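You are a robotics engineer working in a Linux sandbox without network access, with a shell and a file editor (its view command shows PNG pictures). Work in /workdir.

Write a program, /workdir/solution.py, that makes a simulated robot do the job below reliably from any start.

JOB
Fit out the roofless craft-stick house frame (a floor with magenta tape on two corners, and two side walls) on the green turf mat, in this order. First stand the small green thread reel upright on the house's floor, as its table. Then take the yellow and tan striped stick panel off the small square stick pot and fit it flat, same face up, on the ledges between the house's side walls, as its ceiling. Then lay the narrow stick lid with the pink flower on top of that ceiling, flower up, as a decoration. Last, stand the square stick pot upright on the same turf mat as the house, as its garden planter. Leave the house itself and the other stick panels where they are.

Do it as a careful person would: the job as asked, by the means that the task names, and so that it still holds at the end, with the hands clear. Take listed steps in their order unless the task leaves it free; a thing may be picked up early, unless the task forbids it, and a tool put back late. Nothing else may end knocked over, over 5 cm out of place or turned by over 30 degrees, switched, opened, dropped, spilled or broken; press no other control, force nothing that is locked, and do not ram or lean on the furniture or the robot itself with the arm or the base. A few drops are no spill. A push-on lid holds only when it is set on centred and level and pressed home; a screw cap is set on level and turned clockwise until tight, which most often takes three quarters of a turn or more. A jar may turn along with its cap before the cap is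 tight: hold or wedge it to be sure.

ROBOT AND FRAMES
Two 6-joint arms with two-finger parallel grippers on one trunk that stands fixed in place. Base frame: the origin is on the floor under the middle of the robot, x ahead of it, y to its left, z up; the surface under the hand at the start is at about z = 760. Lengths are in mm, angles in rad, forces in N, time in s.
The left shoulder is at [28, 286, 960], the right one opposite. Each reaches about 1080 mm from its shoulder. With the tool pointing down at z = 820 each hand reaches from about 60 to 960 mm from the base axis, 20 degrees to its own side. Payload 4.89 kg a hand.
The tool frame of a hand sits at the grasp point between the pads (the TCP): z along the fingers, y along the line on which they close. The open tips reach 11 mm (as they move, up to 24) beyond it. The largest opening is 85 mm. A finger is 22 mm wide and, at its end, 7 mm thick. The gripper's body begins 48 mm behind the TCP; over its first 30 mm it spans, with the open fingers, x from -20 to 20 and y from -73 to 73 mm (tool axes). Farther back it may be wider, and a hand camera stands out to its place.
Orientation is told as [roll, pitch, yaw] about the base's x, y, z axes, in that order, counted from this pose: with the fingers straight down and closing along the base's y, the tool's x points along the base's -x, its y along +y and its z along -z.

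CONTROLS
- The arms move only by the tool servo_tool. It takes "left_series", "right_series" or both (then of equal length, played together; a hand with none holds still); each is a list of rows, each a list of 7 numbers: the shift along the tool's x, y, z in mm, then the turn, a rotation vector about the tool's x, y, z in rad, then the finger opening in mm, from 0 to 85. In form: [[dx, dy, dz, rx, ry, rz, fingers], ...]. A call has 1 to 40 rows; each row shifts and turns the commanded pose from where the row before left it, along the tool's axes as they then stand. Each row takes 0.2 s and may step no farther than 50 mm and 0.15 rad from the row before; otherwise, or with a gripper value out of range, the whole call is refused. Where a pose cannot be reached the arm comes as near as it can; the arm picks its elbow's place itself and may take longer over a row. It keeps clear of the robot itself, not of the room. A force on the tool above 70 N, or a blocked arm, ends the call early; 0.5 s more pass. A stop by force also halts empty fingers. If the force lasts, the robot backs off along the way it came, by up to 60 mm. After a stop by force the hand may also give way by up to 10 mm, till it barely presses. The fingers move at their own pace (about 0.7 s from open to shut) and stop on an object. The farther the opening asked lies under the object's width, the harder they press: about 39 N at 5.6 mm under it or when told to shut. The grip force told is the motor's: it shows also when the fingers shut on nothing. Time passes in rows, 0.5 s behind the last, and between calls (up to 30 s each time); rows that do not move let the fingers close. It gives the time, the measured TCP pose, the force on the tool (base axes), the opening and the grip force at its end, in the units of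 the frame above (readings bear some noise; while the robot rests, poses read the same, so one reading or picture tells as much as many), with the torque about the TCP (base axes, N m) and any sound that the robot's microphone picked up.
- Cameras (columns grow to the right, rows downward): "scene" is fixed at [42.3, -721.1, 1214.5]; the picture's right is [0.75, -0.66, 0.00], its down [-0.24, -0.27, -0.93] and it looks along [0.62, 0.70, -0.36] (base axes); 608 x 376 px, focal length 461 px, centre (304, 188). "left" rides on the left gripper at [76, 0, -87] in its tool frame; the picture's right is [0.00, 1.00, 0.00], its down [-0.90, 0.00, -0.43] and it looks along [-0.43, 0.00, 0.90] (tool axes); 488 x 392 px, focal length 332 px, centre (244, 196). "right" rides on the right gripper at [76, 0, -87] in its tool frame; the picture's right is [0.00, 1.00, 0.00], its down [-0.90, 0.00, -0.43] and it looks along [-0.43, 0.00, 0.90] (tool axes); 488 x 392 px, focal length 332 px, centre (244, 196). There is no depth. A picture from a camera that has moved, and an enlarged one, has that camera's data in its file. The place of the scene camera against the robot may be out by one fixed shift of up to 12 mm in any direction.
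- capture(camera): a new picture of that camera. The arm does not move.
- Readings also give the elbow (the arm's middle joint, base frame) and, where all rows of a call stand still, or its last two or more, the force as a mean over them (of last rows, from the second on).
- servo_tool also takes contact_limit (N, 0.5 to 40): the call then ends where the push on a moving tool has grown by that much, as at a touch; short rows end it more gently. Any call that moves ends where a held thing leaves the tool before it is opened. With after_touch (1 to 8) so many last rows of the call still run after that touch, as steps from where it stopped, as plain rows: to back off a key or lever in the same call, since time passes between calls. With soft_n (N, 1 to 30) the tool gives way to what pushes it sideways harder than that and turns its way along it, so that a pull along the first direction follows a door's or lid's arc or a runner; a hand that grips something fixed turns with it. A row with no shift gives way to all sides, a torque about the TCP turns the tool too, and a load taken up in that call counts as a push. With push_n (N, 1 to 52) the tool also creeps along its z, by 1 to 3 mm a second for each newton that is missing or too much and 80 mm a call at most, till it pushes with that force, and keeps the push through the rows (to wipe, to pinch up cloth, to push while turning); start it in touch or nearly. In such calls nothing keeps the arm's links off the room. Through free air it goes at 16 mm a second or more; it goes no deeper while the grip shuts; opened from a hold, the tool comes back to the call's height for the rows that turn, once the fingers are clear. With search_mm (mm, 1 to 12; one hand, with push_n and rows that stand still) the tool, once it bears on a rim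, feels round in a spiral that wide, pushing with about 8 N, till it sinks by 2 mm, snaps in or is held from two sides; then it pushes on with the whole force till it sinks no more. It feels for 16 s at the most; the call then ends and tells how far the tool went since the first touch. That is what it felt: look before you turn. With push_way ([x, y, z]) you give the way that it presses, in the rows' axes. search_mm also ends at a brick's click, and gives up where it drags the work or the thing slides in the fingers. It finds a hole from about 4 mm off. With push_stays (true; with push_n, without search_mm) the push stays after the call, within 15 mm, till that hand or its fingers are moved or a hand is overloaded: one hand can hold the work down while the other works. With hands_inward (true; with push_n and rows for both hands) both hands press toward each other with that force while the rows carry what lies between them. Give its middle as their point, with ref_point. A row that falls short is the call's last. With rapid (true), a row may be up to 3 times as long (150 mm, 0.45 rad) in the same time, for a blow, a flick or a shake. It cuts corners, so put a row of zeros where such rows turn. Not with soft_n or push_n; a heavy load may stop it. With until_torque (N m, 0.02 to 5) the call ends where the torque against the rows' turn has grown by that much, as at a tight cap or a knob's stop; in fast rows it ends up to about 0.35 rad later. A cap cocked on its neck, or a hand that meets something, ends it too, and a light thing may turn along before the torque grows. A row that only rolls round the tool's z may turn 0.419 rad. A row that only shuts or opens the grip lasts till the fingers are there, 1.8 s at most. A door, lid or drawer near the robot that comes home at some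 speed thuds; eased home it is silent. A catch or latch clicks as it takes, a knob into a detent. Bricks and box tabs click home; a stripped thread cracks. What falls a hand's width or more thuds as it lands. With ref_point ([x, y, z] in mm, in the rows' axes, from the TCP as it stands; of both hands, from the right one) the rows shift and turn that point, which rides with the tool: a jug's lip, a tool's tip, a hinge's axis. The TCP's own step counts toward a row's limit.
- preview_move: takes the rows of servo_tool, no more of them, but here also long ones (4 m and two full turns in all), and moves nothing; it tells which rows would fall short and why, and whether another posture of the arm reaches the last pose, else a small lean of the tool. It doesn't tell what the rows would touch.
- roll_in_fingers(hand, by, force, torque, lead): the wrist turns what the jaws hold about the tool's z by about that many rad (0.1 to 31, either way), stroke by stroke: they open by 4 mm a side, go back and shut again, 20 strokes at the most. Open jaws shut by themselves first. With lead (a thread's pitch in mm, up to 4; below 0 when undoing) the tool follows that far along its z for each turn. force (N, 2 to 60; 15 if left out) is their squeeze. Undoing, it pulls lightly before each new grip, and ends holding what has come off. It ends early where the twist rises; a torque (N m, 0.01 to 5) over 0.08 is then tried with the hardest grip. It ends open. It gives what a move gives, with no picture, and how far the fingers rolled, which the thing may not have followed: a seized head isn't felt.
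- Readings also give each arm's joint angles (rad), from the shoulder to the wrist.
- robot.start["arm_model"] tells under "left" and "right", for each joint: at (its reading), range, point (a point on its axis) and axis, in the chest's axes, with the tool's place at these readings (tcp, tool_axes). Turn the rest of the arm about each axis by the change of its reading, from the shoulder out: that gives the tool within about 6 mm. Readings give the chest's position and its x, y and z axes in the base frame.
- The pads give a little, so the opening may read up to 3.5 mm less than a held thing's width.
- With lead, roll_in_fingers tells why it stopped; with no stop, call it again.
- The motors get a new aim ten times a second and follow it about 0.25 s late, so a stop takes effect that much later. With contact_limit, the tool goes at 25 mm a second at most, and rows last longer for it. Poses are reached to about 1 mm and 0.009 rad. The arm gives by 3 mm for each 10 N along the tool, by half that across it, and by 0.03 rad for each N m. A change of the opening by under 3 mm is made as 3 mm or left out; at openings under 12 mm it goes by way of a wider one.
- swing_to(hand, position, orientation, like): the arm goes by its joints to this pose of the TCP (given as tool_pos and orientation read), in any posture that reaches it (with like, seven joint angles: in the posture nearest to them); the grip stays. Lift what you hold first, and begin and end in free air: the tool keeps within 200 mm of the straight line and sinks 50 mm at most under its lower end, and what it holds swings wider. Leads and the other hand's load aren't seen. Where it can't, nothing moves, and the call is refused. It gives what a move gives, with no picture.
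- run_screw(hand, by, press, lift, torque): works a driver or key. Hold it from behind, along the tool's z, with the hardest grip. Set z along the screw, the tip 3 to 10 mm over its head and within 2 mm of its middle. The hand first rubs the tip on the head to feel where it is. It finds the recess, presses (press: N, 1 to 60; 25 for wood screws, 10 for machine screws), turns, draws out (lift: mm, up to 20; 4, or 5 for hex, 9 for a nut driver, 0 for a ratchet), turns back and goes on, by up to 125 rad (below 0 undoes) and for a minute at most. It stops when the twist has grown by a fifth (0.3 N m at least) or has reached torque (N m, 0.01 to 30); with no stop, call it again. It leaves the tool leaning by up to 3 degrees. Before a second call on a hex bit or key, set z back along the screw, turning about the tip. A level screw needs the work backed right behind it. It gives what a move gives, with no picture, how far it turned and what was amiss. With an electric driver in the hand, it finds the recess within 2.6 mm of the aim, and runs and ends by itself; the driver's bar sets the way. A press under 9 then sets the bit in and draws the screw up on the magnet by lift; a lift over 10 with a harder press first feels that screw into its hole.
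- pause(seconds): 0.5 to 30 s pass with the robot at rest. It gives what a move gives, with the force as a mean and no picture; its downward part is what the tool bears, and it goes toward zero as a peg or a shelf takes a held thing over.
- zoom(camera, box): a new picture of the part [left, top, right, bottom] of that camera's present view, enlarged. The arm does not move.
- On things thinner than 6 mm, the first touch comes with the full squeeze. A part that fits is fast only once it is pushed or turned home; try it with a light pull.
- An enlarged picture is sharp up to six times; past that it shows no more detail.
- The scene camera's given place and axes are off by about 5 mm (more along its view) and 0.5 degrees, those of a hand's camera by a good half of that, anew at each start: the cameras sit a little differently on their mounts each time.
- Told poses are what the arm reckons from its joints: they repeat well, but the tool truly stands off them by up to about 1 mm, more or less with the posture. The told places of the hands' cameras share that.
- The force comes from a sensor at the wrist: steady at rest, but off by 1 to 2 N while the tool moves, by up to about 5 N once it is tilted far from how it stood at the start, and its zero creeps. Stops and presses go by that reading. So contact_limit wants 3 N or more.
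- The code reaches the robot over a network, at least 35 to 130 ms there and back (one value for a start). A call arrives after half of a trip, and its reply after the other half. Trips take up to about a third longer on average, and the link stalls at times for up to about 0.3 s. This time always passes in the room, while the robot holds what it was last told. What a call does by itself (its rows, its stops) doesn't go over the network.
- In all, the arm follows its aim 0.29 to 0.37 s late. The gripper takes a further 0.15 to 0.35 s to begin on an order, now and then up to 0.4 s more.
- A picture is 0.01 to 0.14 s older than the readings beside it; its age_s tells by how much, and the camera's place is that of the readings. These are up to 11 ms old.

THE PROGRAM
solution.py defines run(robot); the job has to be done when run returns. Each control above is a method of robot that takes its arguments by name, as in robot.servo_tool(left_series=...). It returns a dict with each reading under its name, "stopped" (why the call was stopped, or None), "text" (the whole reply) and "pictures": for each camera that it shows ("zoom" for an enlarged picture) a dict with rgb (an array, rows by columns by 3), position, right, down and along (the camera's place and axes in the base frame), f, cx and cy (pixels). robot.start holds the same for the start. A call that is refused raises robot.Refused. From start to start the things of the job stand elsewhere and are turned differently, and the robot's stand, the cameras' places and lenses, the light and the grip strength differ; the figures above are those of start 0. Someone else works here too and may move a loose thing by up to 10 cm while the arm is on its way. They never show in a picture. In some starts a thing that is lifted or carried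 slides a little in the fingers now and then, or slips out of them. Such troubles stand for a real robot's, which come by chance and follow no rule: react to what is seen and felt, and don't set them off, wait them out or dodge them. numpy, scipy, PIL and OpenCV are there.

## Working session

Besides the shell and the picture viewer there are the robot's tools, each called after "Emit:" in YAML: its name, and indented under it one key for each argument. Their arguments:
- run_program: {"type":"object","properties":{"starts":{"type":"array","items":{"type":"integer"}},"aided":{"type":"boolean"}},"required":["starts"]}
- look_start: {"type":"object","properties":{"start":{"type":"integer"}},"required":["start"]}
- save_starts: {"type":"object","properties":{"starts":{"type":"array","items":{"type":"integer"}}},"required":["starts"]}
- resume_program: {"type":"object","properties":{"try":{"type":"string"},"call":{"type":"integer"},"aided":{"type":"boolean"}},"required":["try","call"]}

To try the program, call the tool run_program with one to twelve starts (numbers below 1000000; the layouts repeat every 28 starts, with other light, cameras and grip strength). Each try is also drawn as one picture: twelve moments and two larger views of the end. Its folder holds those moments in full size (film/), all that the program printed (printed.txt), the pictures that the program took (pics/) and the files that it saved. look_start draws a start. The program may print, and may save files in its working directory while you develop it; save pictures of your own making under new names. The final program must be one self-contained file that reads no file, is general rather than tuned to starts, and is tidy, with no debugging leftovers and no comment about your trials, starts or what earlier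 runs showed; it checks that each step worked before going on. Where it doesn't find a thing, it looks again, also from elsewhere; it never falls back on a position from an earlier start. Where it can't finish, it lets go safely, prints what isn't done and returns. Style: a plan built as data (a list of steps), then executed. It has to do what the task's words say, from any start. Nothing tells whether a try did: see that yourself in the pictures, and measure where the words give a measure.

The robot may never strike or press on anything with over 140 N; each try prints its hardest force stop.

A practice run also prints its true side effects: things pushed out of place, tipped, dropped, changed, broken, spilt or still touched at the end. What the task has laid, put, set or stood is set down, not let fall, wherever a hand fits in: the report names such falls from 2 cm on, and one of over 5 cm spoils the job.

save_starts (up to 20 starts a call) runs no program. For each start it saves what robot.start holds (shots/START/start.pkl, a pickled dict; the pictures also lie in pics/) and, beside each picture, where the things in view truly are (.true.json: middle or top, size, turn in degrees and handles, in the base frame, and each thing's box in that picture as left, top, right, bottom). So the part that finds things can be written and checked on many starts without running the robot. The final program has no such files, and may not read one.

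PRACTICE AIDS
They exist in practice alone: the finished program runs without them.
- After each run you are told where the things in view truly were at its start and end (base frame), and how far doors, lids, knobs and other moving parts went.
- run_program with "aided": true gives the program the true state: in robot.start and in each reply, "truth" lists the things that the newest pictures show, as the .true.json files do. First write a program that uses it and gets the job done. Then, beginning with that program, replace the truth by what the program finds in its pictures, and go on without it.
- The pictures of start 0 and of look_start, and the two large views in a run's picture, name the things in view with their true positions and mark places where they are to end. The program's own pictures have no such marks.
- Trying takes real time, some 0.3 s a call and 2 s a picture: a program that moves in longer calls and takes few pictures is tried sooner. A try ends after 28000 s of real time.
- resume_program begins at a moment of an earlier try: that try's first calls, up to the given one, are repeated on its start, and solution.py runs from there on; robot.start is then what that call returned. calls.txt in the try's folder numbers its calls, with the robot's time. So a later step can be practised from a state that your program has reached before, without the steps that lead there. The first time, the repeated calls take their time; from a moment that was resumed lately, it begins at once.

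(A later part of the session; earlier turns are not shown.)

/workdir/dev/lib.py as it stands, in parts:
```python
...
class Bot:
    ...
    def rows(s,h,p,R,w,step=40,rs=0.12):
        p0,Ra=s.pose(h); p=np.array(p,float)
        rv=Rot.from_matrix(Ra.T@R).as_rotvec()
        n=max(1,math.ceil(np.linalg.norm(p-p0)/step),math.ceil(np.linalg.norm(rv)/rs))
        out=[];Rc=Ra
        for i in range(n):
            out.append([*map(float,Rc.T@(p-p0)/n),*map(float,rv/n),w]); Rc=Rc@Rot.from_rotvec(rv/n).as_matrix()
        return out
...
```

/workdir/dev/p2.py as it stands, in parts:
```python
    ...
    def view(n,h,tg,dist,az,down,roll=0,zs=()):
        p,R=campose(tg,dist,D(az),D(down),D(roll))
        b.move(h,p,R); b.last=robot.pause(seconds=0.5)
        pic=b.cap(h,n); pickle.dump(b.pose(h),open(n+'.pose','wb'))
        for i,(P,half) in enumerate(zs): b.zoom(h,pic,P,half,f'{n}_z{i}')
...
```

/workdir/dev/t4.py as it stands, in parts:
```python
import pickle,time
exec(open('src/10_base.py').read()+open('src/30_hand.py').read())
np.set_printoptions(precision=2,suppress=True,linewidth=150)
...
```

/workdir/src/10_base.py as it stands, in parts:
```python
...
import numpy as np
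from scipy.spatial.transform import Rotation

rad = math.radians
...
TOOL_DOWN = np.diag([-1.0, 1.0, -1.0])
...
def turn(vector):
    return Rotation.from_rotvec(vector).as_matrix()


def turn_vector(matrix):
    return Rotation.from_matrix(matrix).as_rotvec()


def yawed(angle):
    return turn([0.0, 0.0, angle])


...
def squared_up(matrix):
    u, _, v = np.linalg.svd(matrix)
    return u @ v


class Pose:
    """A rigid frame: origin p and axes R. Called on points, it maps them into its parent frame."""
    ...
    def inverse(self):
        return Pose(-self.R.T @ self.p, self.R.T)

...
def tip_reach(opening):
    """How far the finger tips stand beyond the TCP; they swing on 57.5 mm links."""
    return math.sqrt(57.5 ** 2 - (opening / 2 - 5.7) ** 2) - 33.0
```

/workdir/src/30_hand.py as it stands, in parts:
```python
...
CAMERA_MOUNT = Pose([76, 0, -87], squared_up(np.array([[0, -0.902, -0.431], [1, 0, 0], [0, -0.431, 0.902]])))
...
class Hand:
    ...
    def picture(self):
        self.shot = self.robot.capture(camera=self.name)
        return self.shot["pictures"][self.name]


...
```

View /workdir/view/a.png

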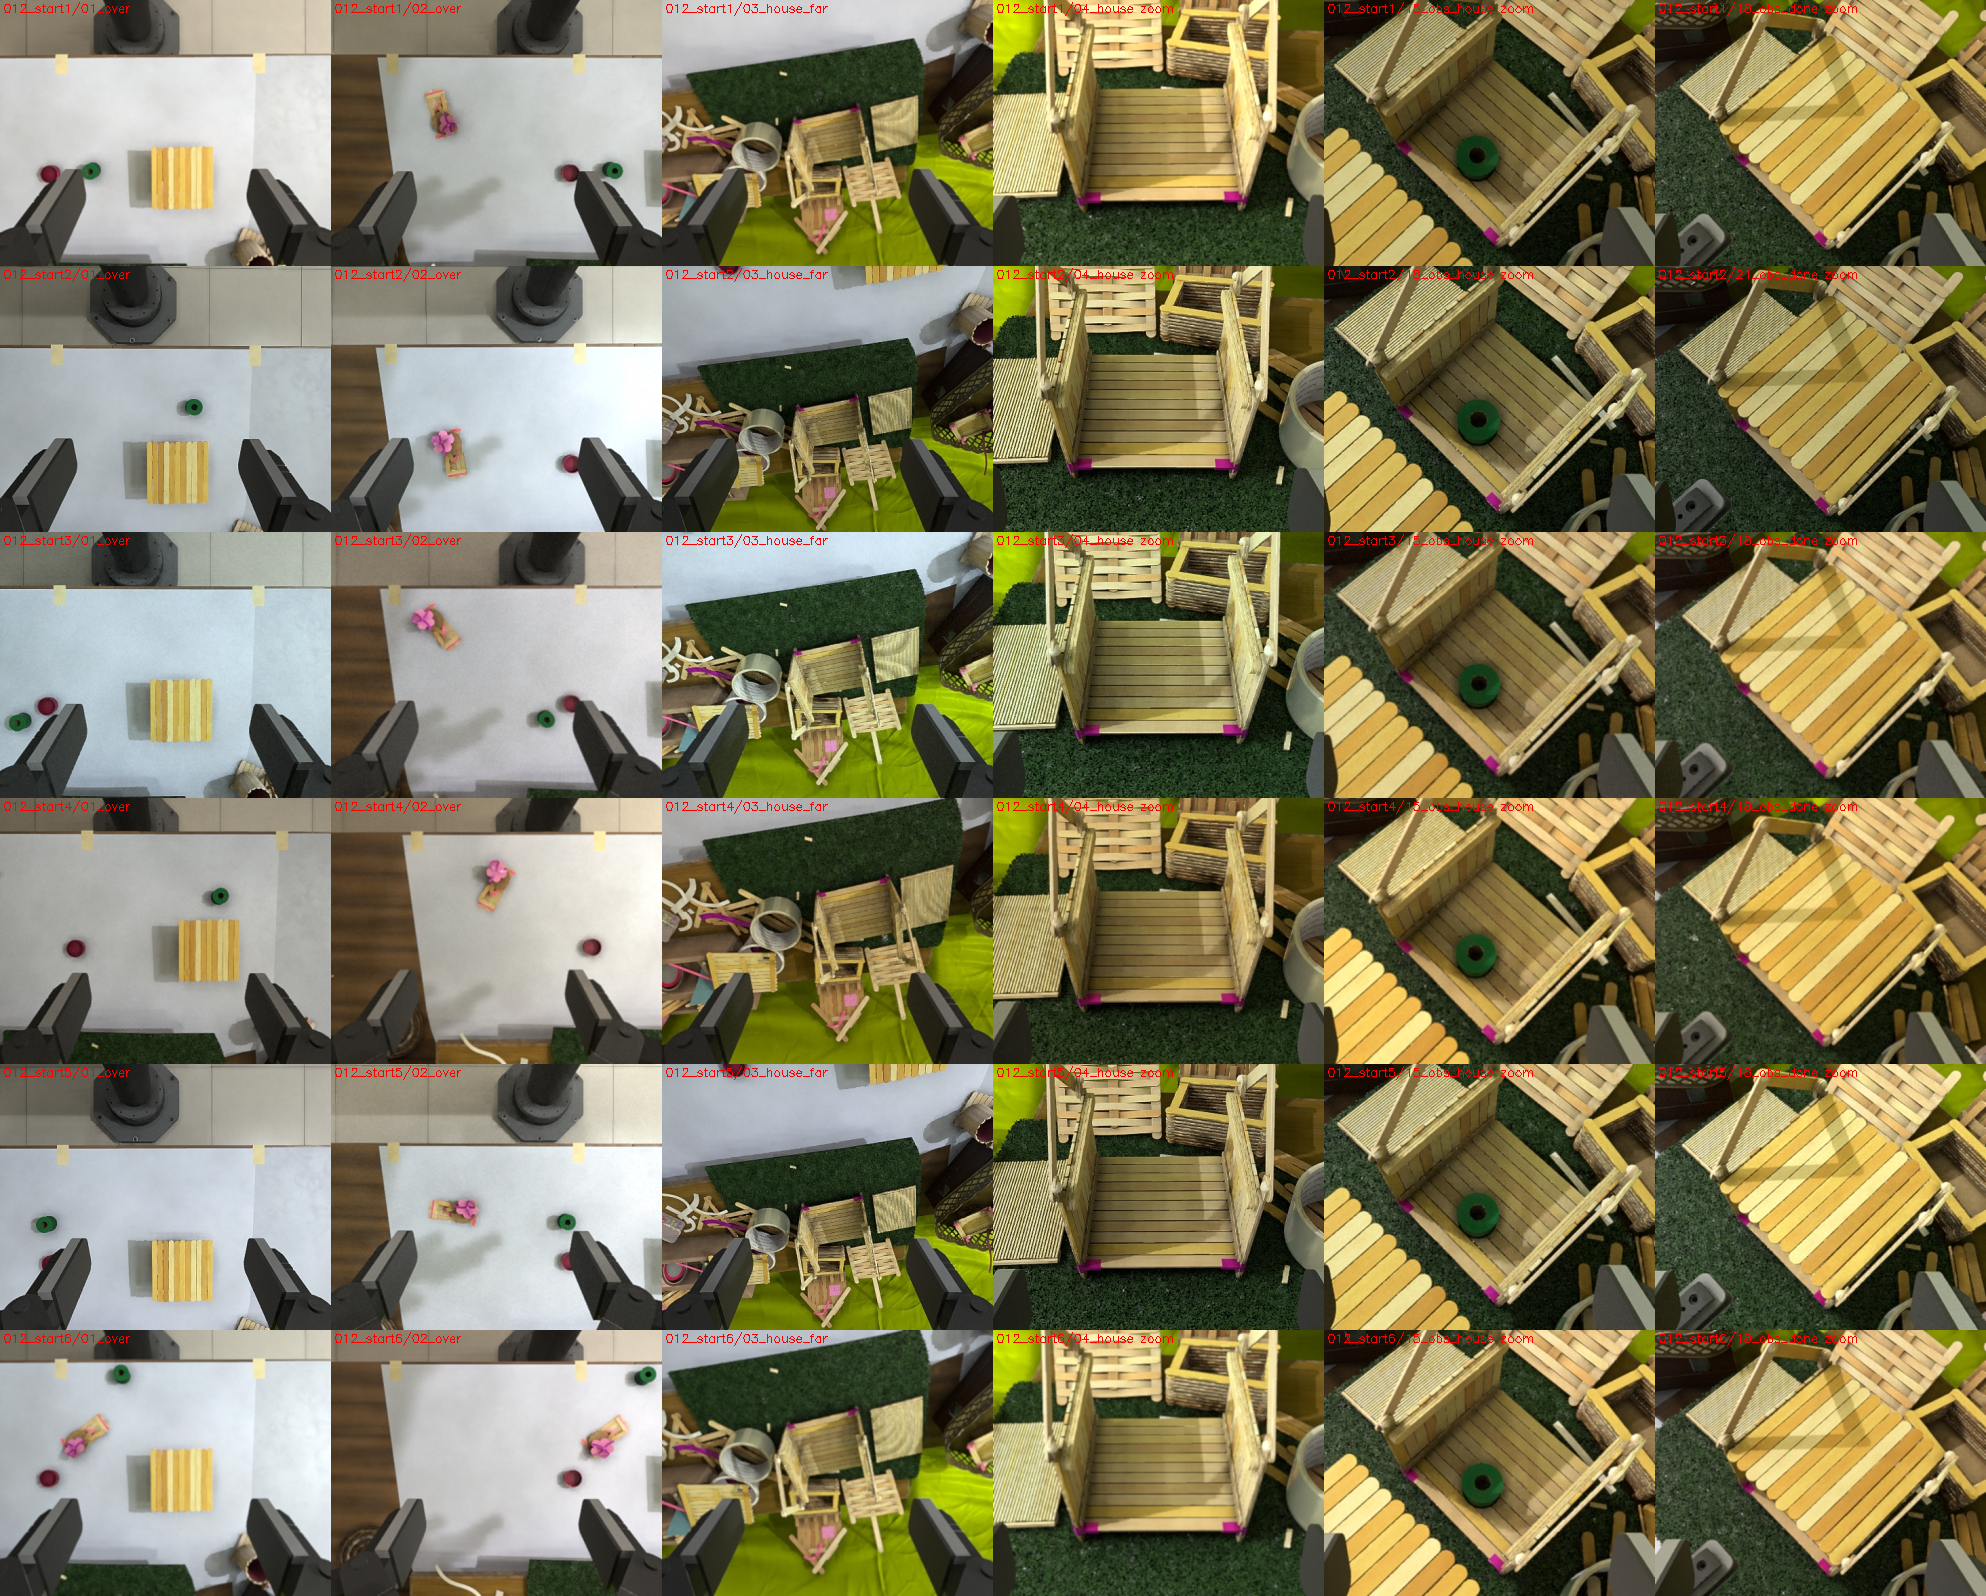

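```bash
cd /workdir && cat > dev/c1.py <<'EOF'
exec(open('src/10_base.py').read())
import pickle,glob
np.set_printoptions(precision=2,suppress=True,linewidth=200)
def load(f): return pickle.load(open(f,'rb'))
def proj(p,P):
    d=np.asarray(P,float)-p['position']; z=d@p['along']; return np.array([p['cx']+p['f']*(d@p['right'])/z,p['cy']+p['f']*(d@p['down'])/z])
S={}
for R in ['runs/010_start0']+[f'runs/012_start{n}' for n in range(1,7)]:
    G={}
    for f in sorted(glob.glob(R+'/0[12]_over.pkl')):
        d=load(f); a=d['pic']['rgb'].reshape(-1,3).astype(float); b=a[a.sum(1)>np.percentile(a.sum(1),50)]; G[d['hand']]=np.median(b,0)
    print(R,G,d['pic']['f'],load(R+'/04_house.pkl')['zoom']['rgb'].shape)
    def take(name,pat,thing,off,k='pic'):
        d=load(sorted(glob.glob(R+'/*'+pat+'.pkl'))[-1]); o=d['truth'][thing]; P=Pose(o.get('centre',o.get('top')),yawed(rad(o['yaw'])))(off); p=d[k]
        u,v=proj(p,P).astype(int); c=np.median(p['rgb'][v-1:v+2,u-1:u+2].reshape(-1,3),0); c=(c+4)/G[d['hand']]*G[d['hand']].mean()
        S.setdefault(name,[]).append([math.log(c[0]/c[1]),math.log(c[2]/c[1]),c.max()])
    take('reel','reel_pre','green thread reel',[0,11,10]); take('reelH','obs_house','green thread reel',[0,11,10],'zoom')
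    take('flower','lid_pre','flower lid',[18,-3,6]); take('bead','lid_pre','flower lid',[30,7,9]); take('stripe','lid_pre','flower lid',[-42,4,-10]); take('disc','lid_pre','flower lid',[12,-18,-6]); take('lidwood','lid_pre','flower lid',[-25,-8,-11])
    take('panelA','_panel','striped stick panel',[0,0,2]); take('panelB','_panel','striped stick panel',[-30,0,2]); take('panelC','_panel','striped stick panel',[30,0,2])
    take('potin','_pot','square stick pot',[0,0,-20]); take('potside','pot_pre','square stick pot',[36,0,-5]); take('shadow','_pot','square stick pot',[55,0,-23])
    take('tape','04_house','house frame floor',[48,-52,0],'zoom'); take('tapefar','house_far','house frame floor',[48,-52,0]); take('floor','04_house','house frame floor',[0,0,0],'zoom'); take('turf','04_house','house frame floor',[0,-85,-20],'zoom')
    take('cap','02_over','maroon bottle cap',[0,0,0])
for k,v in S.items():
    v=np.array(v); print(f'{k:8s} r/g',v[:,0],'b/g',v[:,1],'max',v[:,2].round())
EOF
python dev/c1.py; python - <<'EOF'
import pickle,cv2,numpy as np
ims=[]
for R in('runs/010_start0/02_over','runs/012_start1/01_over'):
    d=pickle.load(open('/workdir/'+R+'.pkl','rb')); a=d['pic']['rgb'][230:,:,::-1]; ims.append(cv2.resize(a,None,fx=3.5,fy=3.5,interpolation=cv2.INTER_CUBIC))
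cv2.imwrite('/workdir/view/a.png',np.vstack(ims))
EOF
```

```text
runs/010_start0 {'left': array([216., 224., 225.]), 'right': array([197., 206., 210.])} 331.9 (392, 488, 3)
runs/012_start1 {'left': array([225., 226., 223.]), 'right': array([192., 193., 190.])} 331.9 (392, 488, 3)
runs/012_start2 {'left': array([180., 189., 192.]), 'right': array([213., 221., 228.])} 331.9 (392, 488, 3)
runs/012_start3 {'left': array([191., 210., 217.]), 'right': array([195., 192., 193.])} 331.9 (392, 488, 3)
runs/012_start4 {'left': array([174., 174., 170.]), 'right': array([214., 207., 194.])} 331.9 (392, 488, 3)
runs/012_start5 {'left': array([197., 205., 213.]), 'right': array([213., 219., 217.])} 331.9 (392, 488, 3)
runs/012_start6 {'left': array([214., 221., 225.]), 'right': array([216., 212., 213.])} 331.9 (392, 488, 3)
reel     r/g [-0.99 -0.98 -0.99 -0.88 -0.94 -0.98 -0.93] b/g [-0.73 -0.66 -0.65 -0.66 -0.66 -0.66 -0.64] max [ 69. 119.  84.  99. 104.  86.  97.]
reelH    r/g [-1.03 -1.03 -1.03 -1.07 -0.8  -1.1  -0.92] b/g [-0.78 -0.84 -0.81 -0.71 -0.78 -0.9  -0.81] max [72. 59. 61. 84. 57. 61. 75.]
flower   r/g [0.51 0.53 0.39 0.45 0.46 0.81 0.56] b/g [0.2  0.18 0.13 0.1  0.23 0.21 0.19] max [231. 174. 240. 133. 245.  69. 181.]
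bead     r/g [1.09 1.04 0.72 0.82 0.54 0.97 1.05] b/g [0.92 0.79 0.57 0.64 0.27 0.76 0.8 ] max [171. 141. 231. 138. 219. 168. 164.]
stripe   r/g [0.89 0.15 0.09 0.78 0.12 0.96 0.65] b/g [ 0.33 -0.44 -0.42  0.22 -0.52  0.39  0.11] max [202. 146. 223. 188. 141. 204. 214.]
disc     r/g [0.23 0.24 0.24 0.27 0.14 0.23 0.25] b/g [-0.41 -0.44 -0.41 -0.42 -0.14 -0.4  -0.5 ] max [161. 138. 177. 117. 154. 163. 115.]
lidwood  r/g [0.2  0.15 0.15 0.14 0.15 0.18 0.12] b/g [-0.51 -0.39 -0.37 -0.37 -0.36 -0.34 -0.35] max [121. 178. 224. 169. 196. 199. 173.]
panelA   r/g [0.17 0.08 0.19 0.16 0.16 0.18 0.17] b/g [-0.71 -0.68 -0.7  -0.69 -0.73 -0.74 -0.72] max [227. 259. 224. 249. 238. 210. 249.]
panelB   r/g [0.09 0.   0.1  0.09 0.07 0.1  0.08] b/g [-0.39 -0.37 -0.4  -0.39 -0.41 -0.4  -0.4 ] max [236. 259. 229. 255. 242. 220. 254.]
panelC   r/g [0.28 0.28 0.3  0.3  0.29 0.29 0.28] b/g [-0.83 -0.82 -0.83 -0.81 -0.86 -0.85 -0.82] max [210. 248. 193. 223. 210. 185. 226.]
potin    r/g [0.24 0.24 0.24 0.26 0.24 0.24 0.25] b/g [-0.46 -0.44 -0.45 -0.42 -0.47 -0.49 -0.47] max [ 83. 104.  64.  87.  78.  74.  88.]
potside  r/g [0.31 0.26 0.29 0.22 0.2  0.27 0.27] b/g [-0.68 -0.5  -0.51 -0.35 -0.35 -0.44 -0.51] max [ 82. 151. 123. 139. 109.  95. 135.]
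shadow   r/g [ 0.01  0.01  0.01 -0.02  0.02 -0.   -0.  ] b/g [-0.09 -0.09 -0.09 -0.1  -0.09 -0.1  -0.09] max [111. 138. 100. 114. 117. 101. 110.]
tape     r/g [1.64 1.52 1.6  1.56 0.19 1.33 1.61] b/g [ 1.27  1.12  1.19  1.14 -0.4   0.94  1.22] max [199. 195. 176. 205. 180. 166. 204.]
tapefar  r/g [0.87 0.66 0.17 1.29 0.74 1.53 0.44] b/g [ 0.43  0.22 -0.38  0.87  0.32  1.15 -0.04] max [184. 160. 188. 175.  48. 120. 184.]
floor    r/g [0.15 0.15 0.14 0.16 0.14 0.16 0.15] b/g [-0.46 -0.5  -0.46 -0.48 -0.42 -0.49 -0.49] max [169. 172. 164. 154. 135. 143. 161.]
turf     r/g [-0.31 -0.19 -0.36 -0.23 -0.32 -0.52 -0.29] b/g [-0.57 -0.37 -0.62 -0.46 -0.58 -1.07 -0.55] max [71. 90. 67. 71. 55. 28. 73.]
cap      r/g [0.89 0.84 0.89 0.92 0.57 0.14 0.8 ] b/g [0.2  0.16 0.22 0.26 0.08 0.01 0.17] max [126. 118. 151. 126.  87.  58. 143.]
```

View /workdir/view/a.png

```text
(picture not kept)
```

```bash
cd /workdir && cat > dev/c2.py <<'EOF'
exec(open('src/10_base.py').read()); exec(open('src/30_hand.py').read())
import pickle,glob
np.set_printoptions(precision=2,suppress=True,linewidth=200)
def load(f): return pickle.load(open(f,'rb'))
for R in ['runs/009_start0','runs/010_start0']+[f'runs/012_start{n}' for n in range(1,7)]:
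    for pat in('01_over','02_over'):
        d=load(R+'/'+pat+'.pkl'); p=d['pic']; T=Pose(*d['tool']); C=T.inverse()@Pose(p['position'],squared_up(np.array([p['right'],p['down'],p['along']]).T))
        e=CAMERA_MOUNT.inverse()@C
        out=[]
        for f in sorted(glob.glob(R+'/*.pkl')):
            q=load(f)
            if q['hand']!=d['hand'] or q['width']<84: continue
            g=cv2.GaussianBlur(q['pic']['rgb'].mean(2),(0,0),.7)
            if g[235:245,100:390].min()<120 or g[240:300,150:340].min()<100: continue
            def edge(a):
                k=np.abs(np.diff(a)); i=k.argmax(); w=k[max(i-2,0):i+3]; return (w*np.arange(max(i-2,0),max(i-2,0)+len(w))).sum()/w.sum()+1
            out.append([q['width'],edge(g[268,120:160])+120,edge(g[268,340:375])+340,edge(g[238:262,118])+238,edge(g[238:262,378])+238])
        print(R[5:],d['hand'],'told',C.p,turn_vector(e.R)*1000,p['cx'],p['cy'],np.array(out[:2]).ravel())
EOF
python dev/c2.py
```

```text
009_start0 left told [ 76.88  -1.06 -86.87] [1.15 2.1  1.3 ] 244.0 196.0 []
009_start0 right told [ 75.63  -0.04 -85.75] [1.25 1.61 0.86] 244.0 196.0 [ 85.2  132.   364.22 250.3  249.32]
010_start0 left told [ 76.88  -1.06 -86.87] [1.15 2.1  1.3 ] 244.0 196.0 []
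010_start0 right told [ 75.45  -0.04 -85.84] [1.05 1.21 0.66] 244.0 196.0 [ 85.2  132.   364.22 250.29 249.33]
012_start1 left told [ 76.87  -1.31 -87.31] [-0.15 -1.5  -1.67] 244.0 196.0 [ 85.3  123.57 366.35 250.04 249.07]
012_start1 right told [ 74.92   0.01 -85.65] [ 2.75 -1.89 -0.38] 244.0 196.0 []
012_start2 left told [ 76.87  -1.15 -87.32] [ 0.85 -1.71 -0.96] 244.0 196.0 []
012_start2 right told [ 75.22   0.33 -85.77] [ 1.35 -1.22  0.45] 244.0 196.0 []
012_start3 left told [ 76.69  -1.26 -87.34] [ 1.95 -0.41  0.35] 244.0 196.0 [ 85.1  124.76 371.41 253.17 253.37]
012_start3 right told [ 75.32  -0.01 -85.79] [ 2.26 -0.3   0.55] 244.0 196.0 [ 85.1  126.17 358.97 248.6  248.7 ]
012_start4 left told [ 75.     0.34 -87.93] [ 2.95 -3.57  0.25] 244.0 196.0 []
012_start4 right told [ 75.75  -0.14 -85.96] [ 1.05 -2.11  0.21] 244.0 196.0 [ 85.1  126.3  347.75 253.33 245.71]
012_start5 left told [ 76.49  -0.43 -86.79] [ 1.85 -3.01 -0.36] 244.0 196.0 []
012_start5 right told [ 75.38  -0.13 -86.1 ] [ 2.55 -1.51  0.44] 244.0 196.0 [ 85.3  125.39 353.28 245.54 246.29]
012_start6 left told [ 76.37  -0.94 -87.12] [1.35 0.29 0.86] 244.0 196.0 []
012_start6 right told [ 75.69   0.41 -86.28] [ 4.15 -1.01  0.09] 244.0 196.0 [ 85.3  137.97 367.92 248.34 249.21  85.3  137.93 367.79 248.9  249.16]
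```

```bash
cd /workdir && cat > dev/c3.py <<'EOF'
exec(open('src/10_base.py').read()); exec(open('src/30_hand.py').read())
import pickle,glob
np.set_printoptions(precision=2,suppress=True,linewidth=200)
def load(f): return pickle.load(open(f,'rb'))
def cam(p): return Pose(p['position'],squared_up(np.array([p['right'],p['down'],p['along']]).T))
for n in range(0,5):
    s=load(f'shots/{n}/start.pkl')
    for h in('left','right'):
        T=Pose(s[h+'_tool_pos'],Rotation.from_euler('xyz',s[h+'_orientation']).as_matrix()@TOOL_DOWN); C=T.inverse()@cam(s['pictures'][h]); print(n,h,C.p,turn_vector((CAMERA_MOUNT.inverse()@C).R)*1000,s['pictures'][h]['f'],end=' | ')
    print()
print({k:v for k,v in s['pictures']['left'].items() if k!='rgb'})
for f in sorted(glob.glob('runs/012_start1/*.pkl'))[:30]:
    d=load(f); T=Pose(*d['tool']); C=T.inverse()@cam(d['pic']); z=T.inverse()@cam(d['zoom']) if 'zoom' in d else None
    print(f[16:-4],d['hand'],C.p,turn_vector((CAMERA_MOUNT.inverse()@C).R)*1000,d['pic'].get('age_s'),None if z is None else z.p)
EOF
python dev/c3.py
```

```text
0 left [ 77.   -0.8 -87.1] [-0.5   0.3   2.12] 331.9 | 0 right [ 76.03  -0.3  -85.75] [-0.06  0.61  2.45] 331.9 | 
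1 left [ 76.2  -1.7 -87.4] [ 0.71 -0.58 -1.18] 331.9 | 1 right [ 76.    0.2 -85.7] [ 1.16 -0.08 -0.38] 331.9 | 
2 left [ 76.23  -1.4  -87.55] [ 2.35 -0.94 -0.01] 331.9 | 2 right [ 76.1   0.  -85.5] [ 1.69 -0.9   0.06] 331.9 | 
3 left [ 76.   -1.3 -87.1] [1.83 0.   0.21] 331.9 | 3 right [ 76.1   0.2 -85.7] [ 2.05  0.19 -0.07] 331.9 | 
4 left [ 75.3   0.2 -87.2] [ 1.16 -2.61 -1.28] 331.9 | 4 right [ 76.43   0.   -85.75] [ 0.83 -2.66 -1.54] 331.9 | 
{'position': array([ 482.5,  303.9, 1173.4]), 'right': array([ 0.,  1., -0.]), 'down': array([0.9 , 0.  , 0.43]), 'along': array([ 0.43, -0.  , -0.9 ]), 'f': 331.9, 'cx': 244.0, 'cy': 196.0, 'age_s': 0.018}
01_over left [ 76.87  -1.31 -87.31] [-0.15 -1.5  -1.67] 0.018 None
02_over right [ 74.92   0.01 -85.65] [ 2.75 -1.89 -0.38] 0.03 None
03_house_far left [ 76.13  -1.41 -87.56] [-0.39 -1.3  -0.65] 0.036 None
04_house left [ 76.79   1.39 -86.59] [-0.87  0.92 -0.38] 0.021 [ 76.93   1.38 -86.77]
05_reel_near left [ 77.07   1.26 -86.46] [ 0.54  0.5  -0.72] 0.029 [ 77.15   1.16 -86.52]
06_reel_pre left [ 77.25   1.43 -86.85] [ 0.12  0.42 -0.78] 0.02 None
07_reel_held left [ 77.02   1.35 -86.99] [ 0.26  0.7  -0.97] 0.032 None
08_reel_held left [ 77.04   1.51 -86.98] [ 1.78  0.62 -0.88] 0.036 None
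09_reel_front left [ 76.73   1.57 -86.55] [ 0.99 -0.06 -1.11] 0.027 [ 76.6    1.46 -86.59]
10_reel_in left [ 77.     1.56 -86.86] [ 1.41  0.01 -1.54] 0.049 None
11_reel_done left [ 76.86   1.64 -87.17] [ 1.68 -0.56 -1.9 ] 0.017 [ 76.91   1.65 -87.09]
12_panel left [ 76.67   1.44 -86.86] [1.19 1.06 0.41] 0.042 [ 76.65   1.54 -87.  ]
13_panel_pre left [ 74.86   0.63 -86.58] [ 1.62  0.9  -0.93] 0.025 None
14_panel_held left [ 74.94   0.33 -86.74] [0.82 2.61 0.19] 0.049 None
15_obs_house right [ 75.29   0.33 -85.74] [ 1.01  0.17 -1.48] 0.046 [ 75.44   0.19 -85.88]
16_panel_front left [ 74.66   1.09 -87.11] [ 2.75  0.06 -0.81] 0.024 None
17_obs_hover right [ 75.63   0.27 -85.98] [ 0.81  0.33 -1.48] 0.021 [ 75.64   0.33 -86.1 ]
18_obs_done right [ 75.64   0.33 -86.1 ] [ 0.92  0.25 -1.5 ] 0.047 [ 75.59   0.26 -86.15]
19_lid_near right [ 76.34   0.12 -85.02] [-0.16  0.93 -0.67] 0.042 [ 76.28   0.08 -85.14]
20_lid_pre right [ 76.5   -0.02 -85.19] [-0.42  1.55  0.08] 0.023 None
21_lid_pre right [ 76.57  -0.11 -85.28] [-0.39  1.59  0.08] 0.033 None
22_lid_near right [ 76.19   0.27 -85.07] [0.81 1.1  1.01] 0.023 [ 76.14   0.14 -85.09]
23_lid_pre right [ 76.34   0.18 -85.24] [-0.18  1.24  0.68] 0.027 None
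24_lid_held right [ 76.27  -0.07 -85.31] [ 0.31  0.03 -1.07] 0.033 None
25_lost right [ 75.86   0.19 -85.57] [0.99 1.11 0.38] 0.03 None
26_lid_near right [ 76.18   0.48 -85.12] [0.83 0.43 0.25] 0.041 [ 76.07   0.37 -85.36]
27_lid_pre right [ 76.5    0.55 -85.14] [ 0.54  0.13 -0.25] 0.045 None
28_lid_held right [ 76.24  -0.   -85.47] [0.51 0.91 0.61] 0.028 None
29_lid_held right [ 76.62   0.02 -85.58] [ 0.65  1.66 -0.9 ] 0.025 None
30_lid_front right [ 76.56  -0.12 -85.12] [0.29 1.24 0.13] 0.024 None
```

```bash
cd /workdir && python - <<'EOF'
s=open('src/10_base.py').read()
s=s.replace("from scipy.spatial.transform import Rotation","from scipy import ndimage, optimize\nfrom scipy.spatial.transform import Rotation")
open('src/10_base.py','w').write(s)
EOF
cat > src/20_vision.py <<'EOF'


# ---------------------------------------------------------------- pictures

LIGHT, WOOD, PALE, GREEN, PINK, MAGENTA, TURF, PAPER = range(8)


def ramp(value, low, high):
    return np.clip((value - low) / (high - low), 0, 1)


class View:
    """A picture with its camera's pose, split into maps that tell how much each pixel has of a colour."""

    def __init__(self, picture, camera, white, hiding=()):
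        self.camera, self.f = camera, picture["f"]
        self.centre = np.array([picture["cx"], picture["cy"]]) - 0.5
        smooth = cv2.GaussianBlur(picture["rgb"].astype(np.float32), (0, 0), 0.7) / white
        light = smooth.mean(axis=2)
        r, g, b = smooth.transpose(2, 0, 1) / (3 * light + 0.1)
        self.maps = np.array([
            ramp(light, 0.1, 1.0),
            ramp(r - b, 0.05, 0.14) * ramp(r - g, -0.05, -0.01) * ramp(g - b, 0.02, 0.06),
            ramp(b / (g + 1e-3), 0.42, 0.7),
            ramp(g - r, 0.04, 0.2) * ramp(b - r, -0.05, 0.0),
            ramp(r + b - 2 * g, 0.04, 0.18),
            ramp(r + b - 2 * g, -0.03, 0.6),
            ramp(g - r, -0.01, 0.03) * ramp(light, 0.65, 0.5) * ramp(g - b, 0.0, 0.03),
            ramp(np.maximum(abs(r - g), abs(b - g)), 0.09, 0.05) * ramp(light, 0.2, 0.3),
        ], np.float32)
        hidden = np.zeros(light.shape, np.uint8)
        for solid in hiding:
            cv2.fillConvexPoly(hidden, cv2.convexHull(self.project(solid).round().astype(np.int32)), 1)
        self.maps[:, hidden > 0] = np.nan

    def project(self, points):
        local = self.camera.inverse()(points)
        return self.centre + self.f * local[..., :2] / np.maximum(local[..., 2:], 1.0)

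    def on_level(self, pixels, z):
        """Where the rays through these pixels meet the height z."""
        flat = (np.asarray(pixels, float) - self.centre) / self.f
        rays = np.concatenate([flat, np.ones_like(flat[..., :1])], axis=-1) @ self.camera.R.T
        return self.camera.p + rays * (z - self.camera.p[2]) / np.minimum(rays[..., 2:], -1e-3)

    def pixel_size(self, point):
        return self.camera.inverse()(point)[2] / self.f

    def sample(self, colour, points):
        """How much of `colour` shows at these places; NaN where they are out of sight."""
        u, v = np.moveaxis(self.project(points), -1, 0)
        return ndimage.map_coordinates(self.maps, [np.broadcast_to(colour, u.shape), v, u], order=1, cval=np.nan)

    def patches(self, colour, threshold=0.5):
        """The centre and radius, in pixels, of the largest circle in each patch of this colour."""
        mask = cv2.morphologyEx((self.maps[colour] > threshold).astype(np.uint8), cv2.MORPH_CLOSE, np.ones((3, 3)))
        labels, count = ndimage.label(ndimage.binary_fill_holes(mask))
        depth = cv2.distanceTransform(np.pad(labels > 0, 1).astype(np.uint8), cv2.DIST_L2, 5)[1:-1, 1:-1]
        peaks = ndimage.maximum_position(depth, labels, range(1, count + 1)) if count else []
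        return [(np.array(peak[::-1], float), depth[peak]) for peak in peaks]


class Edges:
    """Points on a thing's edges, each with the colour that ends there and the directions outward and along."""

    def __init__(self, rows):
        self.rows = np.array(rows, float)
        self.colour = self.rows[:, 0]
        self.points, self.outward, self.along = self.rows[:, 1:4], self.rows[:, 4:7], self.rows[:, 7:]

    def __add__(self, other):
        return Edges(np.r_[self.rows, other.rows])

    def across(self, offsets):
        return self.points + np.reshape(offsets, (-1, 1, 1)) * self.outward


def edge(colour, start, end, outward, spacing=4.0):
    start, span = np.array(start, float), np.subtract(end, start)
    length = np.linalg.norm(span)
    count = max(1, round(length / spacing))
    return Edges([[colour, *(start + span * (k + 0.5) / count), *outward, *(span / length)] for k in range(count)])


def rim(colour, corners, z, spacing=4.0):
    """Level edges from corner to corner, with the colour on their left."""
    sides = []
    for (x0, y0), (x1, y1) in zip(corners, corners[1:]):
        outward = np.array([y1 - y0, x0 - x1, 0]) / math.hypot(x1 - x0, y1 - y0)
        sides.append(edge(colour, (x0, y0, z), (x1, y1, z), outward, spacing))
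    return sum(sides[1:], sides[0])


def circle(x, y, radius, count=24):
    return [(x + radius * math.cos(a), y + radius * math.sin(a)) for a in np.linspace(0, 2 * math.pi, count + 1)]


def block(xs, ys, zs):
    return np.array([(x, y, z) for x in xs for y in ys for z in zs], float)


def agreement(view, edges, pose, gap, shifts=np.zeros(3)):
    """From 0 to 1, how well the picture shows these edges at `pose`, for each of the `shifts`."""
    probes = pose(edges.across([-gap, gap])) + np.asarray(shifts)[..., None, None, :]
    inner, outer = np.moveaxis(view.sample(edges.colour, probes), -2, 0)
    seen = np.isfinite(inner - outer).sum(axis=-1)
    return np.nansum(inner - outer, axis=-1) / np.maximum(seen, 0.6 * len(edges.rows))


def refine(view, edges, pose, free=(0, 1, 5), reaches=(6, 4, 2.5, 2.5)):
    """Move `pose` till its edges lie on the picture's. `free` picks from its shifts (0-2) and turns (3-5)."""
    def nudged(values):
        change = np.zeros(6)
        change[list(free)] = values
        return pose @ Pose(change[:3], turn(change[3:] / 50))

    for reach in reaches:
        offsets = np.linspace(-reach, reach, 21)
        fall = np.maximum(-np.diff(view.sample(edges.colour, pose(edges.across(offsets))), axis=0), 0)
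        fall = np.where(np.isfinite(fall).all(axis=0), fall, 0)
        found = (offsets[1:] - reach / 20) @ fall ** 3 / ((fall ** 3).sum(axis=0) + 1e-12)
        pixels = view.project(pose(edges.points + found[:, None] * edges.outward))
        along = view.project(pose(edges.points + edges.along)) - view.project(pose(edges.points))
        normal = along[:, ::-1] * [1, -1] / np.linalg.norm(along, axis=1, keepdims=True)
        normal *= view.pixel_size(pose.p) * np.minimum(fall.sum(axis=0), 0.6)[:, None] / 0.6

        def misfit(values):
            return np.r_[((view.project(nudged(values)(edges.points)) - pixels) * normal).sum(axis=1), 0.03 * values]

        pose = nudged(optimize.least_squares(misfit, np.zeros(len(free)), loss="cauchy", f_scale=reach / 4).x)
    return pose
EOF
cat > dev/v.py <<'EOF'
import glob,pickle,sys,time,os
for f in sorted(glob.glob('/workdir/src/[123]*.py')): exec(open(f).read())
np.set_printoptions(precision=2,suppress=True,linewidth=200)
def load(f): return pickle.load(open(f,'rb'))
RUNS=['runs/010_start0']+[f'runs/012_start{n}' for n in range(1,7)]
def white_of(pic):
    a=pic['rgb'].reshape(-1,3).astype(float); return np.median(a[a.sum(1)>np.median(a.sum(1))],0)
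def draw(view,pic,edges,pose,sc=2,img=None,col=(255,0,0)):
    if img is None: img=cv2.resize(np.ascontiguousarray(pic['rgb'][...,::-1]),None,fx=sc,fy=sc,interpolation=cv2.INTER_CUBIC)
    for u,v in (view.project(pose(edges.points))+.5)*sc-.5: cv2.circle(img,(int(u*16),int(v*16)),20,col,-1,cv2.LINE_AA,4)
    return img
def mont(ims,cols,out='view/a.png'):
    h=max(i.shape[0] for i in ims);w=max(i.shape[1] for i in ims); M=np.zeros(((len(ims)+cols-1)//cols*h,cols*w,3),np.uint8)
    for k,i in enumerate(ims): M[k//cols*h:k//cols*h+i.shape[0],k%cols*w:k%cols*w+i.shape[1]]=i
    cv2.imwrite(out,M)
EOF
cat > dev/f1.py <<'EOF'
exec(open('dev/v.py').read())
def finger_edges(w):
    tip=tip_reach(w)+DT; out=[]
    for s in(-1,1):
        y=s*w/2
        out+=[edge(LIGHT,(-6,y,tip),(6,y,tip),(0,0,-1),1.5),edge(LIGHT,(-11,y,tip-7),(-11,y,tip-25),(1,0,0),2),
              edge(LIGHT,(11-R_*.3,y+s*1,tip-R_*.3),(11-R_*.3,y+s*6,tip-R_*.3),(-.7,0,-.7),1),edge(LIGHT,(11,y+s*TH,tip-6),(11,y+s*TH,tip-10),(0,-s,0),1)]
    return sum(out[1:],out[0])
DT=0;R_=4;TH=7.5
ims=[]
for R in RUNS:
    W={load(f)['hand']:white_of(load(f)['pic']) for f in glob.glob(R+'/0[12]_over.pkl')}
    for pat in('reel_near','reel_pre','_pot','pot_pre','lid_near','lid_pre'):
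        d=load(sorted(glob.glob(R+'/*'+pat+'.pkl'))[-1]); v=View(d['pic'],CAMERA_MOUNT,W[d['hand']]); E=finger_edges(d['width'])
        P=refine(v,E,Pose(),(0,1,2,5),(6,6,4,2,1.5,1.5))
        e=CAMERA_MOUNT.inverse()@P.inverse()@CAMERA_MOUNT
        print(R[5:],pat,d['hand'],d['width'],P.p,(turn_vector(P.R)*1000)[2].round(1),agreement(v,E,P,1.5).round(2))
        if R in RUNS[:2] and pat in('reel_pre','lid_near'): ims.append(draw(v,d['pic'],E,P,4)[900:1500,250:1750])
    if R==RUNS[2]: break
mont(ims[:3],1)
EOF
python dev/f1.py
```

```text
010_start0 reel_near left 60.4 [-1.98  0.52  2.24] -4.0 0.35
010_start0 reel_pre left 60.4 [-2.96  0.87  3.76] -5.8 0.31
010_start0 _pot left 85.2 [-1.58  0.4   1.79] -4.2 0.56
010_start0 pot_pre left 85.2 [-1.62  0.4   1.8 ] -5.6 0.56
010_start0 lid_near right 85.2 [-0.82  1.51  0.14] -3.1 0.55
010_start0 lid_pre right 52.4 [-1.24  1.53  0.58] -5.5 0.39
012_start1 reel_near left 85.3 [ 2.21  0.48 -4.14] -2.5 0.38
012_start1 reel_pre left 60.3 [ 1.96  0.34 -3.91] 0.6 0.48
012_start1 _pot left 84.8 [ 2.27  0.45 -4.15] -1.9 0.63
012_start1 pot_pre left 84.8 [ 2.2   0.41 -4.09] -3.7 0.59
012_start1 lid_near right 85.3 [-5.01 -3.79  5.32] -24.4 0.3
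012_start1 lid_pre right 52.0 [-0.43 -0.57 -2.49] 2.7 0.24
012_start2 reel_near left 60.5 [ 0.55 -2.92 -1.63] 55.5 0.39
012_start2 reel_pre left 60.5 [-3.68 -2.47  1.51] 3.5 0.25
012_start2 _pot left 84.8 [ 0.74 -3.97 -5.21] 3.6 0.64
012_start2 pot_pre left 84.8 [ 0.74 -3.98 -5.22] 2.9 0.59
012_start2 lid_near right 85.1 [ 2.42 -0.43 -6.84] -2.0 0.72
012_start2 lid_pre right 52.0 [ 2.8  -0.71 -8.07] -15.1 0.39
```

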